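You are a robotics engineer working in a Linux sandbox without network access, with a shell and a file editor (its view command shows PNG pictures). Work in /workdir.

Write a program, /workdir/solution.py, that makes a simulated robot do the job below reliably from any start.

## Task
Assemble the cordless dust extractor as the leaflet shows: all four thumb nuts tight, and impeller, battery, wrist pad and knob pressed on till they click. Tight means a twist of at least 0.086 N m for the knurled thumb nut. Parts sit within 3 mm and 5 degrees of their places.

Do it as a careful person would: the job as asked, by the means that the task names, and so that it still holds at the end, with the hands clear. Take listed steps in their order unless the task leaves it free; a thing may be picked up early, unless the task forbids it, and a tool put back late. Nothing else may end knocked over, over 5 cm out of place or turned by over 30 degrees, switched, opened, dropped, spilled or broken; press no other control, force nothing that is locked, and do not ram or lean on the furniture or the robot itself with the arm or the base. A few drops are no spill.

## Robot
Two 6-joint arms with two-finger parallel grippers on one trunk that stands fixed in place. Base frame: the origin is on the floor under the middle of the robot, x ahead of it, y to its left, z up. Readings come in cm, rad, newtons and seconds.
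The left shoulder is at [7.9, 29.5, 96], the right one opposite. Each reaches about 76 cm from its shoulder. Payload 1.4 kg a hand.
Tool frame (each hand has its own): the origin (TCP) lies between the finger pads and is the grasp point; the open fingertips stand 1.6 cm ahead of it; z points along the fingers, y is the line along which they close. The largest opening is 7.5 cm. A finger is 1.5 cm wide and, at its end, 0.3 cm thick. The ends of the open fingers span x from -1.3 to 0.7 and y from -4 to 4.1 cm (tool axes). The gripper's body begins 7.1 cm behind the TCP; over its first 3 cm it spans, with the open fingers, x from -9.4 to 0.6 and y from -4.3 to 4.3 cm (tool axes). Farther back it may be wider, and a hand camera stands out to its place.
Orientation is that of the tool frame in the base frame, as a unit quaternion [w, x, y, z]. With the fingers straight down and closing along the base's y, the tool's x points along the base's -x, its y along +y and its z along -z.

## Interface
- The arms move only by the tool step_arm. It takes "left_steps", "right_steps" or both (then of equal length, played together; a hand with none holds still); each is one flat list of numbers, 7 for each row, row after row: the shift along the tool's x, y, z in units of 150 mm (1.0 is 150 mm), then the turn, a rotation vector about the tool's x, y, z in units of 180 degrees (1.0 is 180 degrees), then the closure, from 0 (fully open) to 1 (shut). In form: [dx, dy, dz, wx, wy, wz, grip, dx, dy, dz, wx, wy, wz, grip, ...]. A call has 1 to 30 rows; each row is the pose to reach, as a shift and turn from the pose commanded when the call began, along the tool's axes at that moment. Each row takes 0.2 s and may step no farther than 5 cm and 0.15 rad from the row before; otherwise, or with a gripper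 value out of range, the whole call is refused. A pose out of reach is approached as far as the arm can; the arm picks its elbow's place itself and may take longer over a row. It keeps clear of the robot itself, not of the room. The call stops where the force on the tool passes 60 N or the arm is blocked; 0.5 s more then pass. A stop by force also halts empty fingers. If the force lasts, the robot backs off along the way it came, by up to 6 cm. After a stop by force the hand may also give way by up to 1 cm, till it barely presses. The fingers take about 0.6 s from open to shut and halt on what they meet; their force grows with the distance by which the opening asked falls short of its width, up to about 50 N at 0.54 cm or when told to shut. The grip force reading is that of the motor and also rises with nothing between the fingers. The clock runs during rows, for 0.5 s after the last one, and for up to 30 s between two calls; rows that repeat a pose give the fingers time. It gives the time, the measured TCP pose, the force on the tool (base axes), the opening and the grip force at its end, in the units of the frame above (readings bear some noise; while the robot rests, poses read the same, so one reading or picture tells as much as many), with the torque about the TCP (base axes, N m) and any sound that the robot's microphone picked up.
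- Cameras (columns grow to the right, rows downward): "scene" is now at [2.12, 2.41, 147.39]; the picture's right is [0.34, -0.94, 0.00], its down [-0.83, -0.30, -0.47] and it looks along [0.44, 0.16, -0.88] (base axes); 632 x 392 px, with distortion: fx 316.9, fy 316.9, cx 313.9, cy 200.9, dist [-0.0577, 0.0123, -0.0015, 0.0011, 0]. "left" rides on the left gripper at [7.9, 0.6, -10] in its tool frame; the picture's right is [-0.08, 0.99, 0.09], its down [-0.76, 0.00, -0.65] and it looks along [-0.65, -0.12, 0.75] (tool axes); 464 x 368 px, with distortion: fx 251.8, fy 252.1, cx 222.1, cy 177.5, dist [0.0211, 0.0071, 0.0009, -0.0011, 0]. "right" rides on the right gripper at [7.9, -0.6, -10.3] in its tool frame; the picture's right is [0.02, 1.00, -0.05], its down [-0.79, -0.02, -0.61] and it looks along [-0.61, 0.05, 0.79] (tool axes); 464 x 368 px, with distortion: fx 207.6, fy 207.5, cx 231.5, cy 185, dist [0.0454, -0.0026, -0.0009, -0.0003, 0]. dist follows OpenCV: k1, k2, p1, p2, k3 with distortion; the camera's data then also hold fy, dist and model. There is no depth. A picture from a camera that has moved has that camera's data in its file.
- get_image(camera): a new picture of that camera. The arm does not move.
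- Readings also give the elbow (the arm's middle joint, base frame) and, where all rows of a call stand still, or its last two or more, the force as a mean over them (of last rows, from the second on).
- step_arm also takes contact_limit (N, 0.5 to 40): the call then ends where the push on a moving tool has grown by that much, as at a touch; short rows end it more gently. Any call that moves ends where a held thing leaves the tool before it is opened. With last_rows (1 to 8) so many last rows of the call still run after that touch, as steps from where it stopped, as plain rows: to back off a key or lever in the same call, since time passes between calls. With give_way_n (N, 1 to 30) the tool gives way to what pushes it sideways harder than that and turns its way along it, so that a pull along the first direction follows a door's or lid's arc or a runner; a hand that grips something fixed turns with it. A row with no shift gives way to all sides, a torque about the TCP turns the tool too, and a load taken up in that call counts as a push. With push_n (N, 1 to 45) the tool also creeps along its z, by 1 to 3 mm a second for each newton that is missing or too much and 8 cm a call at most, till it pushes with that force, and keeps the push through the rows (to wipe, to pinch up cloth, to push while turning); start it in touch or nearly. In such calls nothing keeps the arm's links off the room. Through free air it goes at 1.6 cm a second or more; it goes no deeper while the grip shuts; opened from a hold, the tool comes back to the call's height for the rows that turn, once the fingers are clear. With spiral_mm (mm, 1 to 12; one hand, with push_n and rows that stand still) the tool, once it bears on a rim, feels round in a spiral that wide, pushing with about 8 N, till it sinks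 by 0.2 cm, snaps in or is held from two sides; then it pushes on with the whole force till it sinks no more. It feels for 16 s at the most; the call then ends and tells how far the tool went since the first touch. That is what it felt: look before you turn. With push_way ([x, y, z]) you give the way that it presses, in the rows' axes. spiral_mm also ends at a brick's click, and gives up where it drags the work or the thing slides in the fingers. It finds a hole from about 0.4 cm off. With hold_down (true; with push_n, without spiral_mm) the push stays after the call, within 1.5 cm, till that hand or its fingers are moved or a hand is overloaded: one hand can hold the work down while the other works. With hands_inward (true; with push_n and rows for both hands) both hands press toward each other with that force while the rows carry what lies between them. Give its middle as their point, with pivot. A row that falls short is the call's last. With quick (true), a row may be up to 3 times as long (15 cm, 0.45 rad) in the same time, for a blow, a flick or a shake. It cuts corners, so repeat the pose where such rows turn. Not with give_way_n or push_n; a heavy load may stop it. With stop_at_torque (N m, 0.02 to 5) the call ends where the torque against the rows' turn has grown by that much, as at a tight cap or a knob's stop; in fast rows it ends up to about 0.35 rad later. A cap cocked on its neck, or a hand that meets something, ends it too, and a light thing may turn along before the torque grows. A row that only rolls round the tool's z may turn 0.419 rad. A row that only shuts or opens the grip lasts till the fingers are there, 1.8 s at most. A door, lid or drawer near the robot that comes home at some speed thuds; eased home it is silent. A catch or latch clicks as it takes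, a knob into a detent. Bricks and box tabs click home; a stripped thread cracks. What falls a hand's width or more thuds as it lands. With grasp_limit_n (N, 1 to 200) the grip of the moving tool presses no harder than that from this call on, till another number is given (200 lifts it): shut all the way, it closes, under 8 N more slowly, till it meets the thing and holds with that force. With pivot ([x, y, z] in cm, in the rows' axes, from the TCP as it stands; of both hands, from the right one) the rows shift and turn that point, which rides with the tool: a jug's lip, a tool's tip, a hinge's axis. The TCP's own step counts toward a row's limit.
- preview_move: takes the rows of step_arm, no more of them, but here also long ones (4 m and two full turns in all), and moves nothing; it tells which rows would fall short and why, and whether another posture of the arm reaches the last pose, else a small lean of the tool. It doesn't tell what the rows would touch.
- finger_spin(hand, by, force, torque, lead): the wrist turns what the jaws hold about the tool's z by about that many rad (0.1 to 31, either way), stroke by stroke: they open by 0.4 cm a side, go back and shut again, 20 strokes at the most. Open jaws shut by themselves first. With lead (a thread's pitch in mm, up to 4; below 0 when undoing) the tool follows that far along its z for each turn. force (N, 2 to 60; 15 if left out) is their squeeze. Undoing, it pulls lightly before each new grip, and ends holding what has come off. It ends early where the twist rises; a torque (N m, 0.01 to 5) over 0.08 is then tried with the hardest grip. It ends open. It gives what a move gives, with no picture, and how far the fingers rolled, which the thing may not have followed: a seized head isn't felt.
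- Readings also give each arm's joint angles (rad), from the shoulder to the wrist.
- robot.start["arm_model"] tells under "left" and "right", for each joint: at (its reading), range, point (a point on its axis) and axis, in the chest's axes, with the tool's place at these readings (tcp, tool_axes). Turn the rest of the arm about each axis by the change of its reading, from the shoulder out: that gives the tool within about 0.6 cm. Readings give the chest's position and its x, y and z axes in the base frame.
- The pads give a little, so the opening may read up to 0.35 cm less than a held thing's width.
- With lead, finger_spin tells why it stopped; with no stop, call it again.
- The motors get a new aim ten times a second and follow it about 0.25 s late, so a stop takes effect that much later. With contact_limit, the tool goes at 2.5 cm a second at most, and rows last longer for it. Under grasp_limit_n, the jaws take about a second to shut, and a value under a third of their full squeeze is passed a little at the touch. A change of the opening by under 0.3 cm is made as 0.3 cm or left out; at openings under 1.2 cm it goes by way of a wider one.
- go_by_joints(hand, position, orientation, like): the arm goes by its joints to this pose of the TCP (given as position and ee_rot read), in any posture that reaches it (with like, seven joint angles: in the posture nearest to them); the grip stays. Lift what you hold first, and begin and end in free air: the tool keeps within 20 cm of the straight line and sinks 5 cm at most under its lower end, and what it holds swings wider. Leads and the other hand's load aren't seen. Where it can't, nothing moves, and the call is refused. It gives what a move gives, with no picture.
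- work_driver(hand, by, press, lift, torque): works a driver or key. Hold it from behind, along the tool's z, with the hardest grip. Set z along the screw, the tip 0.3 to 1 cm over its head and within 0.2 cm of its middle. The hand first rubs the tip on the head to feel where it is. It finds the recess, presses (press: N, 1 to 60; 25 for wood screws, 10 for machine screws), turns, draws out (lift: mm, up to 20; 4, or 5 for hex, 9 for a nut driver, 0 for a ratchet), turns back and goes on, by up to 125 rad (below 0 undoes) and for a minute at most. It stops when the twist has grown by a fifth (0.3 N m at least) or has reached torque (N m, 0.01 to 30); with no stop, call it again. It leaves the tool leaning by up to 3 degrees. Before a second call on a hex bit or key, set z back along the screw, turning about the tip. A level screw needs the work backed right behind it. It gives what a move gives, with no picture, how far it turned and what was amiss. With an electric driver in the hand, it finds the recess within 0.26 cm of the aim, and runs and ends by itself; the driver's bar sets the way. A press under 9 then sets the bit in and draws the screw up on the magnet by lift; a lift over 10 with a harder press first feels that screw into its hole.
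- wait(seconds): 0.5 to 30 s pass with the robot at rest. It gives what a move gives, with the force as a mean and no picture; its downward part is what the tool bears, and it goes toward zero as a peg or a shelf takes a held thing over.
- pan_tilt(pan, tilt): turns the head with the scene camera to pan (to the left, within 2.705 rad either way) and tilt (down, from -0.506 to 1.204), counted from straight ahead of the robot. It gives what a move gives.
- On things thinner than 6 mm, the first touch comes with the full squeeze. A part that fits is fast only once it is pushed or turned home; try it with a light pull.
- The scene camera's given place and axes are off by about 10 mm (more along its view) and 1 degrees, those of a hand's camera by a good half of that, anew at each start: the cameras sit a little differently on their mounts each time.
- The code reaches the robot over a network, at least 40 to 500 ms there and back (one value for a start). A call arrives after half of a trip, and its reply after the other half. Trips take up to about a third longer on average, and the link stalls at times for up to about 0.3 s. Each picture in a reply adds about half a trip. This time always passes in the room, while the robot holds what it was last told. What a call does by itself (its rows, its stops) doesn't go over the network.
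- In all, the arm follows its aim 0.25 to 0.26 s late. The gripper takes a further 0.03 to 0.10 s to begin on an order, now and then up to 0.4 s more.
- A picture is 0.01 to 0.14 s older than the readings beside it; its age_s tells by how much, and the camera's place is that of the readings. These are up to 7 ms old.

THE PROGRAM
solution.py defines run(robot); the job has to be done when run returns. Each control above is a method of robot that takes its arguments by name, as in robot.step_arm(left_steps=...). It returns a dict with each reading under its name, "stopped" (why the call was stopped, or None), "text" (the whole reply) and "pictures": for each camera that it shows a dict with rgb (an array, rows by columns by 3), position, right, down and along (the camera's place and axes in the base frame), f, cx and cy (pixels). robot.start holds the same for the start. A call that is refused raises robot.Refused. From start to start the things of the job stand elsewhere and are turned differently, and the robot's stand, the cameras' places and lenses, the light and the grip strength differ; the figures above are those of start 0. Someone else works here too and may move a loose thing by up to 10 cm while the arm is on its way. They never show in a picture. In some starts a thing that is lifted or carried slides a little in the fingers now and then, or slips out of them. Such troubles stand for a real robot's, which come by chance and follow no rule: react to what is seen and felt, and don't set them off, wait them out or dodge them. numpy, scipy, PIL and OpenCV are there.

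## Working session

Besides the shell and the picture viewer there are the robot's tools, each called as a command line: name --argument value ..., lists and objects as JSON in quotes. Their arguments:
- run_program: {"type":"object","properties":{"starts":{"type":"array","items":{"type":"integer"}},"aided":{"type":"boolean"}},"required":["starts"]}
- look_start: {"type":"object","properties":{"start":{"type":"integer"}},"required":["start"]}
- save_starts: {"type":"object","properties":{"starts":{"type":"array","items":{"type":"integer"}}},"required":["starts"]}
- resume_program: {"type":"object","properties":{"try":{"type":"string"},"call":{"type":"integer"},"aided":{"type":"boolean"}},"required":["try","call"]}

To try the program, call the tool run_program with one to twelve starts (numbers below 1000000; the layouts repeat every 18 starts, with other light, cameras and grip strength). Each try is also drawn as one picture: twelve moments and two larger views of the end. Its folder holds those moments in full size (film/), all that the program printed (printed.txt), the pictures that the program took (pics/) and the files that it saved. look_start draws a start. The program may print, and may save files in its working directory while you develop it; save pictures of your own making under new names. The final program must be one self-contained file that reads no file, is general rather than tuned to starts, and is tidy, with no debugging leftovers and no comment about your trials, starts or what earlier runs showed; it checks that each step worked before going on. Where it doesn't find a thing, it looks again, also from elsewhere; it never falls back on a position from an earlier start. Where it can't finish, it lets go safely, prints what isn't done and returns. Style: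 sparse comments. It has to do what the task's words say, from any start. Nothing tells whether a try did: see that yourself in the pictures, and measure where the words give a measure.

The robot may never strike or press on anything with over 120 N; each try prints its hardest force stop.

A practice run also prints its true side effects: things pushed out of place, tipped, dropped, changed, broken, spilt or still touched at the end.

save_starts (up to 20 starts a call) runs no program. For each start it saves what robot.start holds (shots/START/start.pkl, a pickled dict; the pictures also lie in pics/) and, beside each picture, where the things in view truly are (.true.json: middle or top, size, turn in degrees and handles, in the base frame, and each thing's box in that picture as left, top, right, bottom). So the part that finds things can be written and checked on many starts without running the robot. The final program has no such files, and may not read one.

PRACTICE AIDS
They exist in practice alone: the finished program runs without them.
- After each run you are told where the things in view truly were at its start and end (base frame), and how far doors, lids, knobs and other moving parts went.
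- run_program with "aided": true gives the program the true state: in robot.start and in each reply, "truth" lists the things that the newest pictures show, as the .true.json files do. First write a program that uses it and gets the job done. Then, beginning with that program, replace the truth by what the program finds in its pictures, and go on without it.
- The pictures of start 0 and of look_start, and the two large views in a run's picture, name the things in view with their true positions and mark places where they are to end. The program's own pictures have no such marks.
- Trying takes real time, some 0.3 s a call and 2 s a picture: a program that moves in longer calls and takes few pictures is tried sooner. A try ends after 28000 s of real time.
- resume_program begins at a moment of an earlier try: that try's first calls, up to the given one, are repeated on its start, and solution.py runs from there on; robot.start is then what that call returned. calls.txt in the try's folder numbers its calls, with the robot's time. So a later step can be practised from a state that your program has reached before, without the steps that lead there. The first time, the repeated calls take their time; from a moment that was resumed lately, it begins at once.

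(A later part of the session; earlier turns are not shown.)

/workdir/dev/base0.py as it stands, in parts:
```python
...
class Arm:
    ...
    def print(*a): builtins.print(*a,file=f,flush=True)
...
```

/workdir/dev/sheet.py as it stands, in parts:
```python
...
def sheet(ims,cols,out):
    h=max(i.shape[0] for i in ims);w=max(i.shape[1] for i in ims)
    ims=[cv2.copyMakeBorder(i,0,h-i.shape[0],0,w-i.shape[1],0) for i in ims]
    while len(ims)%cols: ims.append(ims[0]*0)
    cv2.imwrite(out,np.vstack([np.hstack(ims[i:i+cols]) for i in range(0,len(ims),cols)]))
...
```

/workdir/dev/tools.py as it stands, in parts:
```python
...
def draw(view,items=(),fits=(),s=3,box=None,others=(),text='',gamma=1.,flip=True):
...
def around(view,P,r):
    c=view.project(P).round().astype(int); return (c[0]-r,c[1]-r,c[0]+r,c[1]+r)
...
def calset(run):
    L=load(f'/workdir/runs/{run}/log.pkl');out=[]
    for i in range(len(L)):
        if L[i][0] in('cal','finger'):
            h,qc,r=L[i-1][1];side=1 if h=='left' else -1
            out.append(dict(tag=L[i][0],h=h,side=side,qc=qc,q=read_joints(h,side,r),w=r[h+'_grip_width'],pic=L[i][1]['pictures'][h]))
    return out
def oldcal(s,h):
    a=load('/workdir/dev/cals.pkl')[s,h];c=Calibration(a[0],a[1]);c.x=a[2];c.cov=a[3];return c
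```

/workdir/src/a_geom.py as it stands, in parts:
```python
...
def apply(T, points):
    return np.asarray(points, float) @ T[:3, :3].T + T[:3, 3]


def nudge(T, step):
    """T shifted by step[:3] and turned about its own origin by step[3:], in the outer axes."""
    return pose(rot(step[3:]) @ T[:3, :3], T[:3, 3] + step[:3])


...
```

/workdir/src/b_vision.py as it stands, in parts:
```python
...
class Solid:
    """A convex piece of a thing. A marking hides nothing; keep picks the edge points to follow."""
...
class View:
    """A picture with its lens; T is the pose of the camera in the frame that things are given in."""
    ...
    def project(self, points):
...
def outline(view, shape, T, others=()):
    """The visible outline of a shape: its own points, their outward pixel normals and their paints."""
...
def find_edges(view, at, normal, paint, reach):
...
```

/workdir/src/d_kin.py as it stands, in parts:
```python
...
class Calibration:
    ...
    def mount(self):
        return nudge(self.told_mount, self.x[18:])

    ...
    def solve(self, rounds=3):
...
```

View /workdir/v/a.png

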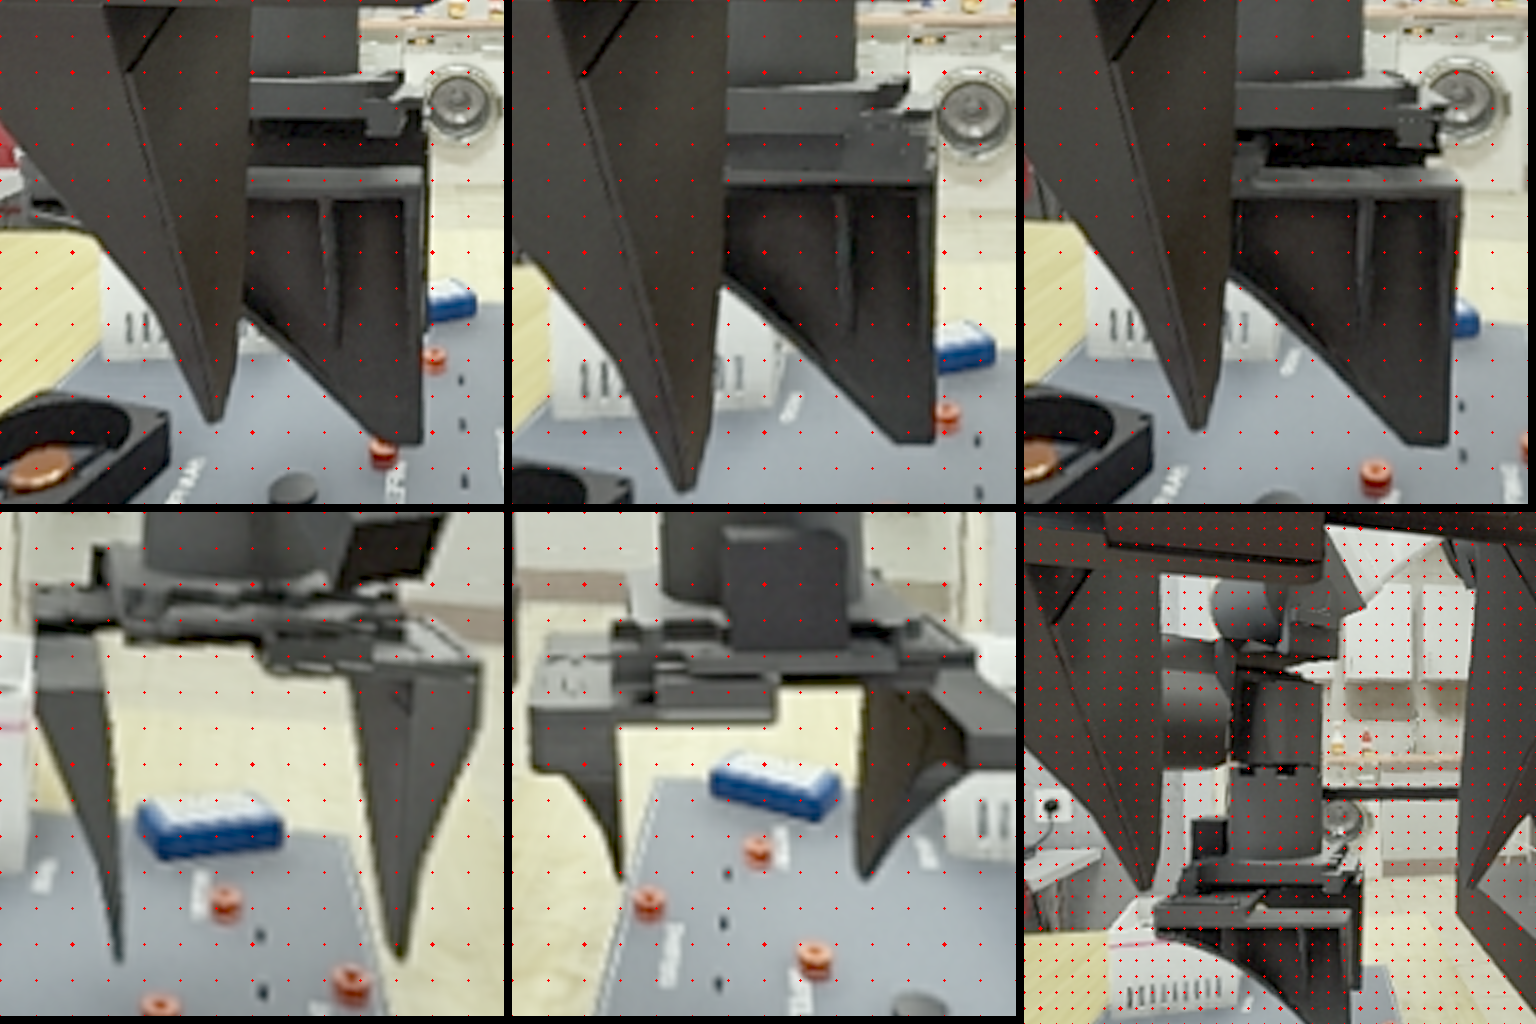

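View /workdir/v/b.png

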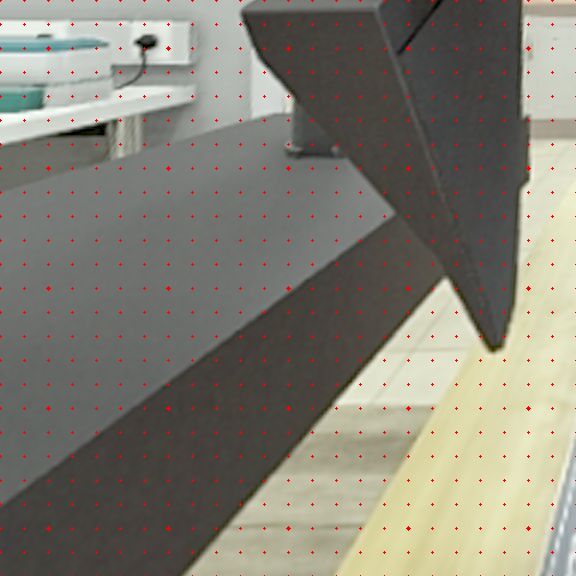

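```bash
cd /workdir && cat > /tmp/t.py <<'EOF'
exec(open('/workdir/dev/tools.py').read())
P=dict(x0=.62,z0=1.5,t0=.25,f0=-.4,z1=-1.2,t1=.7,f1=-3.,i1=.05,t2=2.,i2=.2,f2=-7.,x2=.62)
def fing(P):
    def sec(z,xa,xb,ya,yb): return [(x,y,z) for x in (xa,xb) for y in (ya,yb)]
    x1=P['x0']+(P['x2']-P['x0'])*(P['z0']-P['z1'])/(P['z0']+5.3)
    a,b,c=sec(P['z0'],P['x0'],P['f0'],0,P['t0']),sec(P['z1'],x1,P['f1'],P['i1'],P['t1']),sec(-5.3,P['x2'],P['f2'],P['i2'],P['t2'])
    return a+b,b+c
def make(P,w):
    S=[]
    for s in (1,-1):
        A,B=[(np.array(x)+[0,w/2,0])*[1,s,1] for x in fing(P)]
        S+=[Solid(A,'dark',step=.15),Solid(B,'dark',keep=lambda x,y,z:(x>0)&(z>-4.5)|(z>-2),step=.15)]
    return S
G=[]
for s in (11,7,12,6):
    D=[d for d in calset(f'008_start{s}') if d['tag']=='finger' and d['w']>1]
    for h in ('left','right'):
        c=oldcal(s,h);V=[]
        for d in D:
            if d['h']==h: v=View(d['pic']);v.T=c.mount;V.append((v,round(d['w'],1)))
        A=np.eye(6);A[:3,3:]=np.cross(-c.mount[:3,3],np.eye(3))
        G.append([V,np.eye(4),np.linalg.inv(A@c.cov[18:,18:]@A.T*2)])
free=list(P);n=len(free)+1
for it,reach in enumerate((12,10,7,5,3,2,2,2)):
    ws={w for g in G for v,w in g[0]};S={w:[make(P,w)]+[make({**P,k:P[k]+.02},w) for k in free] for w in ws}
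    H=np.eye(n)*3000;H[-1,-1]*=10;gg=np.zeros(n);back=[];ms=[]
    for g in G:
        T=g[1];A=g[2]*30;a=A@gap(np.eye(4),T);B=np.zeros((6,n));C=np.zeros((n,n));c=np.zeros(n)
        for v,w_ in g[0]:
            p,nn,pt=outline(v,S[w_][0],T);W=apply(T,p);at=v.project(W);m,tr=find_edges(v,at,nn,pt,reach)
            sl=(((v.project(W+1e-3*np.eye(3)[:,None])-at)*nn).sum(2)/1e-3).T;J=np.c_[sl,np.cross(W-T[:3,3],sl)]
            w=tr/(1+(m/(.5*reach))**2)**2;D=[]
            for s in S[w_][1:]:
                p2,n2,_=outline(v,s,T);a2=v.project(apply(T,p2))
                d,i=cKDTree(np.c_[a2,n2*12]).query(np.c_[at,nn*12]);D.append(((a2[i]-at)*nn).sum(1));w=w*(d<3.5)*(abs(D[-1])<1)*((nn*n2[i]).sum(1)>.99)
            D=np.array([x/.02 for x in D]+[np.ones(len(at))]).T
            A=A+J.T@(J*w[:,None]);B+=J.T@(D*w[:,None]);C+=D.T@(D*w[:,None]);a+=J.T@(w*m);c+=D.T@(w*m);ms.append(np.median(abs(m)))
        H+=C-B.T@np.linalg.solve(A,B);gg+=c-B.T@np.linalg.solve(A,a);back.append((A,B,a))
    d=np.linalg.solve(H,gg)*(it>0)
    for k,x in zip(free,d): P[k]+=x
    for g,(A,B,a) in zip(G,back): g[1]=nudge(g[1],np.linalg.solve(A,a-B@d))
    print(it,np.mean(ms).round(2),d[-1].round(2))
print({k:round(float(P[k]),3) for k in free})
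for g in G: e=gap(g[1],np.eye(4));print(e[:3],e[3:]/DEG)
sheet([draw(g[0][k][0],[(make(P,g[0][k][1]),g[1])],s=2.6,gamma=.6,box=around(g[0][k][0],[0,0,-2],100)) for g in (G[0],G[3]) for k in (0,3,5)],3,'v/a.png')
EOF
time python3 /tmp/t.py
```

```text
0 0.97 -0.0
1 0.7 -0.0
2 0.29 -0.0
3 0.18 -0.0
4 0.16 -0.0
5 0.15 -0.0
6 0.15 -0.0
7 0.15 -0.0
{'x0': 0.641, 'z0': 1.369, 't0': 0.276, 'f0': -0.611, 'z1': -1.338, 't1': 0.758, 'f1': -2.883, 'i1': 0.068, 't2': 2.409, 'i2': 0.483, 'f2': -6.952, 'x2': 0.666}
[ 0.007 -0.004  0.048] [ 0.002 -0.002 -0.064]
[0.001 0.006 0.022] [ 0.007 -0.002  0.028]
[ 0.007 -0.011 -0.06 ] [ 0.012 -0.009 -0.226]
[-0.009  0.077 -0.038] [0.011 0.01  0.814]
[0.005 0.051 0.012] [ 0.006 -0.007  0.573]
[-0.025  0.04  -0.104] [0.027 0.033 0.38 ]
[ 0.006  0.025 -0.062] [ 0.021 -0.014  0.123]
[-0.001  0.011  0.095] [ 0.006  0.002 -0.005]
real	0m14.521s
user	0m14.497s
sys	0m0.207s
```

View /workdir/v/a.png

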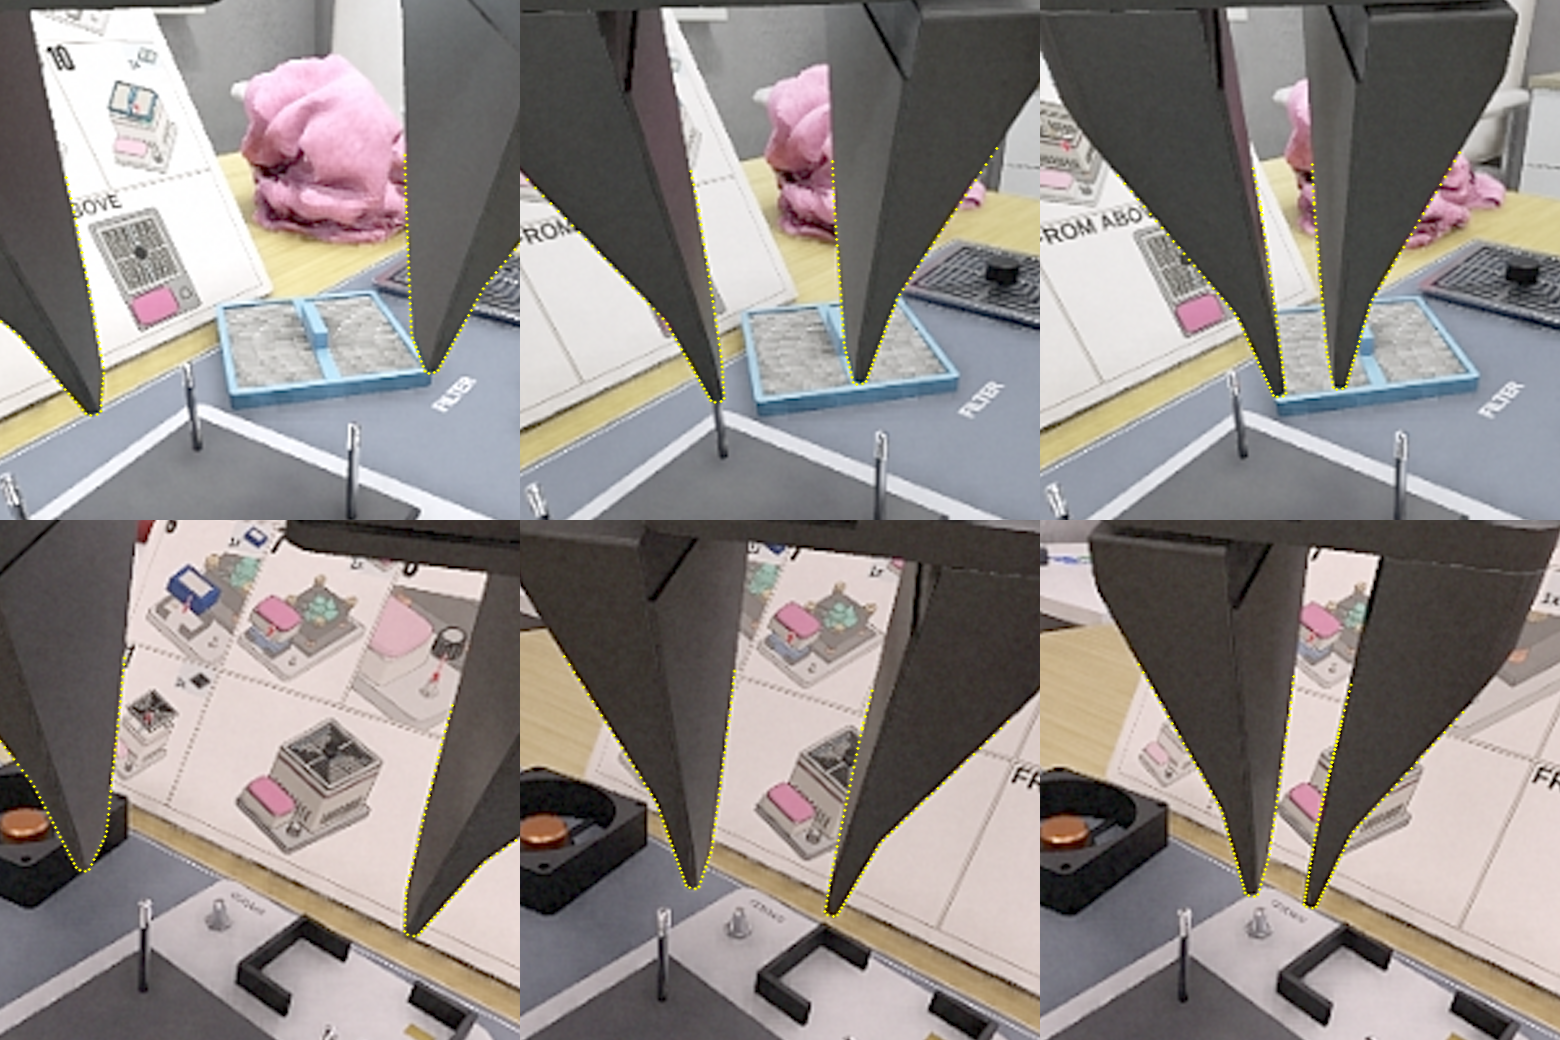

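```bash
cd /workdir && ls -la . src dev runs && wc -l src/* dev/*.py && cat src/a_geom.py src/b_vision.py
```

```text
.:
total 44
drwxr-xr-x  9 agent agent 4096 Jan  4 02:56 .
drwxr-xr-x 22 root  root  4096 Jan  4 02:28 ..
drwxr-xr-x  2 agent agent 4096 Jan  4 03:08 dev
drwxr-xr-x  2 agent agent 4096 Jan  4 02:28 pics
drwxr-xr-x 15 agent agent 4096 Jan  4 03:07 runs
drwxr-xr-x 19 agent agent 4096 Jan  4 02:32 shots
-rw-r--r--  1 agent agent 5547 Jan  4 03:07 solution.py
drwxr-xr-x  2 agent agent 4096 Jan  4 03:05 src
drwxr-xr-x  3 agent agent 4096 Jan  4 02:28 start0
drwxr-xr-x  2 agent agent 4096 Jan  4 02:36 v

dev:
total 72
drwxr-xr-x 2 agent agent  4096 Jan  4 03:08 .
drwxr-xr-x 9 agent agent  4096 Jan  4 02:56 ..
-rw-r--r-- 1 agent agent  4351 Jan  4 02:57 base0.py
-rw-r--r-- 1 agent agent 40433 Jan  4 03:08 cals.pkl
-rw-r--r-- 1 agent agent   733 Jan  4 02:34 kin_check.py
-rw-r--r-- 1 agent agent  1257 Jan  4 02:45 sheet.py
-rw-r--r-- 1 agent agent  4387 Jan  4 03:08 tools.py

runs:
total 60
drwxr-xr-x 15 agent agent 4096 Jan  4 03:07 .
drwxr-xr-x  9 agent agent 4096 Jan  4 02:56 ..
drwxr-xr-x  3 agent agent 4096 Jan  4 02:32 002_start0
drwxr-xr-x  4 agent agent 4096 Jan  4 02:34 003_start4
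drwxr-xr-x  4 agent agent 4096 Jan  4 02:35 004_start4
drwxr-xr-x  4 agent agent 4096 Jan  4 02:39 005_start4
drwxr-xr-x  4 agent agent 4096 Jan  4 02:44 006_start14
drwxr-xr-x  4 agent agent 4096 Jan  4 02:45 006_start9
drwxr-xr-x  4 agent agent 4096 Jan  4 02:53 007_start14
drwxr-xr-x  4 agent agent 4096 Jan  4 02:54 007_start9
drwxr-xr-x  4 agent agent 4096 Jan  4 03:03 008_start11
drwxr-xr-x  4 agent agent 4096 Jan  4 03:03 008_start12
drwxr-xr-x  4 agent agent 4096 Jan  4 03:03 008_start6
drwxr-xr-x  4 agent agent 4096 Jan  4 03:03 008_start7
drwxr-xr-x  4 agent agent 4096 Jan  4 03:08 009_start11

src:
total 36
drwxr-xr-x 2 agent agent  4096 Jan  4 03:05 .
drwxr-xr-x 9 agent agent  4096 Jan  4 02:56 ..
-rw-r--r-- 1 agent agent  2088 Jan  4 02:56 a_geom.py
-rw-r--r-- 1 agent agent 12055 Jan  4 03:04 b_vision.py
-rw-r--r-- 1 agent agent  1104 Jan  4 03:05 c_parts.py
-rw-r--r-- 1 agent agent  6826 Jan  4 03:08 d_kin.py
   92 src/a_geom.py
  244 src/b_vision.py
   19 src/c_parts.py
  144 src/d_kin.py
   94 dev/base0.py
   17 dev/kin_check.py
   20 dev/sheet.py
   73 dev/tools.py
  703 total
"""Assembles the cordless dust extractor. Lengths are in cm, poses are 4x4 matrices."""
import itertools

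import cv2
import numpy as np
from scipy.spatial import ConvexHull

DEG = np.pi / 180
UP = np.array([0.0, 0.0, 1.0])
norm = np.linalg.norm


# ---------------------------------------------------------------- geometry

def rot(vector):
    return cv2.Rodrigues(np.asarray(vector, float))[0]


def rotvec(R):
    v = np.array([R[2, 1] - R[1, 2], R[0, 2] - R[2, 0], R[1, 0] - R[0, 1]]) / 2
    return v if v @ v < 1e-8 and np.trace(R) > 0 else cv2.Rodrigues(R)[0].ravel()


def rot_z(angle):
    return rot([0, 0, angle])


def pose(R=None, p=(0, 0, 0)):
    T = np.eye(4)
    if R is not None:
        T[:3, :3] = R
    T[:3, 3] = p
    return T


def shift(x=0.0, y=0.0, z=0.0):
    return pose(p=(x, y, z))


def spin(angle):
    return pose(rot_z(angle))


def inv(T):
    return pose(T[:3, :3].T, -T[:3, :3].T @ T[:3, 3])


def apply(T, points):
    return np.asarray(points, float) @ T[:3, :3].T + T[:3, 3]


def nudge(T, step):
    """T shifted by step[:3] and turned about its own origin by step[3:], in the outer axes."""
    return pose(rot(step[3:]) @ T[:3, :3], T[:3, 3] + step[:3])


def gap(A, B):
    """The step that nudges B onto A."""
    return np.concatenate([A[:3, 3] - B[:3, 3], rotvec(A[:3, :3] @ B[:3, :3].T)])


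def yaw_of(T):
    return np.arctan2(T[1, 0] - T[0, 1], T[0, 0] + T[1, 1])


def tilt_of(T):
    return np.arccos(np.clip(T[2, 2], -1, 1))


def wrap(angle, period=2 * np.pi):
    return (angle + period / 2) % period - period / 2


def unit(v):
    return v / (norm(v, axis=-1, keepdims=True) + 1e-12)


def from_quaternion(q):
    v = np.asarray(q[1:], float)
    return rot(unit(v) * 2 * np.arctan2(norm(v), q[0]))


def to_quaternion(R):
    v = rotvec(R)
    return [float(x) for x in (np.cos(norm(v) / 2), *(unit(v) * np.sin(norm(v) / 2)))]


def spread(xy, z, tilt, yaw):
    """Information matrix of a pose from its standard deviations (cm, degrees)."""
    return np.diag(np.array([xy, xy, z, tilt * DEG, tilt * DEG, yaw * DEG]) ** -2.0)


# ---------------------------------------------------------------- shapes and outline fitting

# For each paint: the mix of R, G and B that is higher inside its outline than outside.
PAINTS = {
    "dark": (-.33, -.33, -.33), "light": (.33, .33, .33), "orange": (1, -1.1, 0), "brass": (.5, .5, -1.1),
    "teal": (-1, .7, .3), "blue": (-.6, -.4, 1), "sky": (-.7, 0, 1), "pink": (.8, -1.2, .4), "plain": (0, 0, 0),
}
PAINT_NAMES = list(PAINTS)
PAINT_MIX = np.array(list(PAINTS.values()), float)


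class Solid:
    """A convex piece of a thing. A marking hides nothing; keep picks the edge points to follow."""

    def __init__(self, corners, paint="plain", marking=False, keep=None, step=0.2):
        self.corners = np.asarray(corners, float)
        self.paint = PAINT_NAMES.index(paint)
        self.marking = marking
        hull = ConvexHull(self.corners)
        self.planes = np.unique(hull.equations.round(5), axis=0)
        self.centre = self.corners.mean(0)
        self.radius = norm(self.corners - self.centre, axis=1).max()
        edges = []
        for i, (face, neighbours) in enumerate(zip(hull.simplices, hull.neighbors)):
            for k, j in enumerate(neighbours):
                one, other = hull.equations[i, :3], hull.equations[j, :3]
                if j > i and one @ other < 0.9999:
                    a, b = self.corners[np.delete(face, k)]
                    n = max(1, round(norm(b - a) / step)) if norm(b - a) > 0.03 else 0
                    edges += [(a + (b - a) * (m + 0.5) / n, unit(b - a), one, other) for m in range(n)]
        self.edges = np.array(edges)
        self.frame = self.edges[:, 0]
        if paint == "plain":
            self.edges = self.edges[:0]
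        elif keep is not None:
            self.edges = self.edges[keep(*self.edges[:, 0].T)]

    def hit(self, eye, rays):
        """How far along each unit ray from eye this solid begins (inf where it is missed)."""
        reach = np.full(len(rays), np.inf)
        to_centre = self.centre - eye
        near = to_centre @ to_centre - (rays @ to_centre) ** 2 < self.radius ** 2
        if near.any():
            slope = rays[near] @ self.planes[:, :3].T + 1e-12
            t = -(self.planes[:, :3] @ eye + self.planes[:, 3]) / slope
            enter, leave = np.where(slope < 0, t, 0).max(1), np.where(slope > 0, t, np.inf).min(1)
            reach[near] = np.where(enter < leave, enter, np.inf)
        return reach


def ring(radius, z, at=(0, 0), n=32):
    a = np.arange(n) * 2 * np.pi / n
    return np.c_[at[0] + radius * np.cos(a), at[1] + radius * np.sin(a), np.full(n, z)]


def oblong(hx, hy, z, at=(0, 0), corner=0.0):
    a = np.linspace(0, np.pi / 2, 5 if corner else 1)
    quarter = np.c_[hx - corner + corner * np.cos(a), hy - corner + corner * np.sin(a)]
    xy = np.vstack([quarter * s for s in itertools.product((1, -1), repeat=2)]) + at
    return np.c_[xy, np.full(len(xy), z)]


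def drum(radius, z0, z1, paint="plain", at=(0, 0), n=32, **more):
    return Solid(np.vstack([ring(radius, z0, at, n), ring(radius, z1, at, n)]), paint, **more)


def block(hx, hy, z0, z1, paint="plain", at=(0, 0), corner=0.0, **more):
    return Solid(np.vstack([oblong(hx, hy, z0, at, corner), oblong(hx, hy, z1, at, corner)]), paint, **more)


class View:
    """A picture with its lens; T is the pose of the camera in the frame that things are given in."""

    def __init__(self, picture):
        self.rgb = np.asarray(picture["rgb"], np.float32)
        self.focal = np.array([picture["f"], picture.get("fy", picture["f"])])
        self.middle = np.array([picture["cx"], picture["cy"]])
        self.dist = np.asarray(picture.get("dist", np.zeros(5)), float)
        u, _, vt = np.linalg.svd(np.c_[picture["right"], picture["down"], picture["along"]])
        self.given = pose(u @ vt, picture["position"])
        self.T = self.given
        self.slopes = {}
        self.size = np.array(self.rgb.shape[1::-1])

    def project(self, points):
        c = (np.asarray(points, float) - self.T[:3, 3]) @ self.T[:3, :3]
        depth = np.maximum(c[..., 2], 1e-3)
        x, y = np.clip(c[..., 0] / depth, -2, 2), np.clip(c[..., 1] / depth, -2, 2)
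        k1, k2, p1, p2, k3 = self.dist
        r2 = x * x + y * y
        k = 1 + r2 * (k1 + r2 * (k2 + r2 * k3))
        bent = np.stack([x * k + 2 * p1 * x * y + p2 * (r2 + 2 * x * x),
                         y * k + p1 * (r2 + 2 * y * y) + 2 * p2 * x * y], -1)
        return bent * self.focal + self.middle

    def rays(self, pixels):
        flat = ((np.asarray(pixels, float) - self.middle) / self.focal).reshape(-1, 1, 2)
        xy = cv2.undistortPoints(flat, np.eye(3), self.dist)[:, 0]
        return unit(np.c_[xy, np.ones(len(xy))]) @ self.T[:3, :3].T

    def on_level(self, pixels, z):
        rays = self.rays(pixels)
        return self.T[:3, 3] + rays * ((z - self.T[2, 3]) / np.minimum(rays[:, 2:], -1e-3))

    def inside(self, pixels, margin=3):
        return ((pixels > margin) & (pixels < self.size - 1 - margin)).all(-1)

    def sample(self, pixels, image=None):
        grid = np.asarray(pixels, np.float32)
        return cv2.remap(self.rgb if image is None else image, grid, None, cv2.INTER_CUBIC,
                         borderMode=cv2.BORDER_REPLICATE)


def first_hit(eye, rays, bodies):
    """Distance to, and paint of, the nearest solid of bodies (pairs of shape and pose) on each ray."""
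    reach, paint = np.full(len(rays), np.inf), np.full(len(rays), -1)
    for shape, T in bodies:
        local_eye, local_rays = (eye - T[:3, 3]) @ T[:3, :3], rays @ T[:3, :3]
        for solid in shape:
            if not solid.marking:
                t = solid.hit(local_eye, local_rays)
                paint[t < reach] = solid.paint
                reach = np.minimum(reach, t)
    return reach, paint


def outline(view, shape, T, others=()):
    """The visible outline of a shape: its own points, their outward pixel normals and their paints."""
    eye = apply(inv(T), view.T[:3, 3])
    rows = []
    for solid in shape:
        p, along, one, other = solid.edges.transpose(1, 0, 2)
        sight = p - eye
        rim = (one * sight).sum(1) * (other * sight).sum(1) < 0
        out = unit(np.cross(along[rim], sight[rim]))
        out *= np.sign((out * (p[rim] - solid.centre)).sum(1))[:, None]
        rows.append(np.c_[p[rim], along[rim], out, np.tile([solid.paint, solid.marking], (rim.sum(), 1))])
    rows = np.vstack(rows)
    rows = rows[view.inside(view.project(apply(T, rows[:, :3])), 5)]
    p, along, out, paint, marking = rows[:, :3], rows[:, 3:6], rows[:, 6:9], rows[:, 9].astype(int), rows[:, 10] > 0
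    depth = norm(p - eye, axis=1)
    pixel = (depth / view.focal[0])[:, None]
    seen = np.ones(len(p), bool)
    for offset, bodies in ((2.0, [(shape, T), *others]), (0.1, [(shape, T)]), (-2.0, others)):
        reach, behind = first_hit(view.T[:3, 3], unit(p + offset * pixel * out - eye) @ T[:3, :3].T, bodies)
        seen &= reach > depth - 0.1 - 3 * abs(offset) * pixel[:, 0]
        if offset > 0:
            seen &= (behind != paint) | marking
    p, along, out = p[seen], along[seen], out[seen]
    at = view.project(apply(T, p))
    tangent = unit(view.project(apply(T, p + 0.01 * along)) - at)
    normal = tangent[:, ::-1] * [1, -1]
    normal *= np.sign((normal * (view.project(apply(T, p + 0.01 * out)) - at)).sum(1))[:, None]
    return p, normal, paint[seen]


def edge_strength(view, at, normal, paint, steps):
    """How much each step along each normal looks like the edge of that paint (grey levels a pixel)."""
    line = at[:, None] + normal[:, None] * np.r_[steps[0] - 0.5, steps, steps[-1] + 0.5][:, None]
    side = (normal[:, ::-1] * [0.8, -0.8])[:, None]
    colour = (view.sample(line - side) + view.sample(line) + view.sample(line + side)) / 3
    fall = colour[:, :-2] - colour[:, 2:]
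    return np.einsum("nsc,nc->ns", fall, PAINT_MIX[paint])


def find_edges(view, at, normal, paint, reach):
    steps = np.arange(-reach - 1, reach + 1.01, 0.5)
    strength = edge_strength(view, at, normal, paint, steps)
    a, b, c = strength[:, :-2], strength[:, 1:-1], strength[:, 2:]
    merit = np.sqrt(np.maximum(b, 0)) * (b >= a) * (b > c) * np.exp(-0.5 * (steps[1:-1] / reach) ** 2)
    n, k = np.arange(len(at)), merit.argmax(1)
    a, b, c = a[n, k], b[n, k], c[n, k]
    offset = steps[k + 1] + 0.25 * np.clip((a - c) / np.minimum(a - 2 * b + c, -1e-6), -1, 1)
    return offset, np.clip((b - 2) / 8, 0, 1) * (merit[n, k] > 0)


class Fit:
    """A shape's pose T from its outline in a view. info weighs it; share is the part of the outline found."""

    def __init__(self, view, shape, T, prior, others=(), reaches=(8, 5, 3, 2), mean=None):
        mean = T if mean is None else mean
        self.T, self.info, self.share, self.count = T, np.zeros((6, 6)), 0.0, 0
        for reach in reaches:
            p, normal, paint = outline(view, shape, T, others)
            if len(p) < 8:
                return
            at = view.project(apply(T, p))
            offset, trust = find_edges(view, at, normal, paint, reach)
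            goal = (at * normal).sum(1) + offset
            for width in (1.0, 0.5, 0.3, 0.25):
                world = apply(T, p)
                now = (view.project(world) * normal).sum(1)
                slope = (((view.project(world + 1e-3 * np.eye(3)[:, None]) * normal).sum(2) - now) / 1e-3).T
                J = np.c_[slope, np.cross(world - T[:3, 3], slope)]
                miss = goal - now
                weight = trust / (1 + (miss / (width * reach)) ** 2) ** 2 / (0.3 * reach) ** 2
                info = J.T @ (J * weight[:, None])
                T = nudge(T, np.linalg.solve(info + prior, J.T @ (weight * miss) + prior @ gap(mean, T)))
        found = (abs(miss) < 0.9) & (trust > 0.2)
        self.T, self.info, self.share, self.count = T, info, found.mean(), found.sum()
        self.points, self.normal, self.miss, self.trust = p, normal, miss, trust


def slopes(view, paint, blur):
    """Picture of the direction in which a paint fades, as complex numbers of length up to 1."""
    if (paint, blur) not in view.slopes:
        level = cv2.GaussianBlur(view.rgb @ PAINT_MIX[paint].astype(np.float32), (0, 0), blur)
        g = -(cv2.Sobel(level, -1, 1, 0) + 1j * cv2.Sobel(level, -1, 0, 1)) / 8
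        view.slopes[paint, blur] = np.pad(g / (abs(g) + 4 / blur), 100)
    return view.slopes[paint, blur]


def match(view, shape, T, others, radius, blur=1.5, peaks=3):
    """Slides the outline over the picture by up to radius pixels; gives the best (score, pose) pairs."""
    p, normal, paint = outline(view, shape, T, others)
    if len(p) < 8:
        return []
    pick = np.linspace(0, len(p) - 1, min(len(p), 140)).astype(int)
    at = view.project(apply(T, p[pick])).round().astype(int) + 100
    r = int(min(radius, 99))
    score = np.zeros((2 * r + 1, 2 * r + 1), np.float32)
    for (u, v), n, k in zip(at, normal[pick], paint[pick]):
        g = slopes(view, k, blur)[v - r:v + r + 1, u - r:u + r + 1]
        agree = g.real * np.float32(n[0]) + g.imag * np.float32(n[1])
        score += np.maximum(agree, 0) * agree
    score /= len(pick)
    middle = apply(T, p.mean(0))
    pixel, distance = view.project(middle), norm(middle - view.T[:3, 3])
    found = []
    for _ in range(peaks):
        v, u = np.unravel_index(score.argmax(), score.shape)
        moved = view.T[:3, 3] + view.rays(pixel + [u - r, v - r])[0] * distance
        found.append((float(score[v, u]), shift(*(moved - middle)) @ T))
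        score[max(v - 4, 0):v + 5, max(u - 4, 0):u + 5] = 0
    return found


def search(view, shape, guesses, prior, others=(), radius=30, tries=3, reaches=(7, 4, 3, 2), blur=1.5):
    """The best fit of a shape near any of the guessed poses, or None."""
    found = sorted((m for T in guesses for m in match(view, shape, T, others, radius, blur)), key=lambda m: -m[0])
    fits = [Fit(view, shape, T, prior, others, reaches) for _, T in found[:tries]]
    return max(fits, key=lambda fit: fit.share * fit.count ** 0.3, default=None)
```

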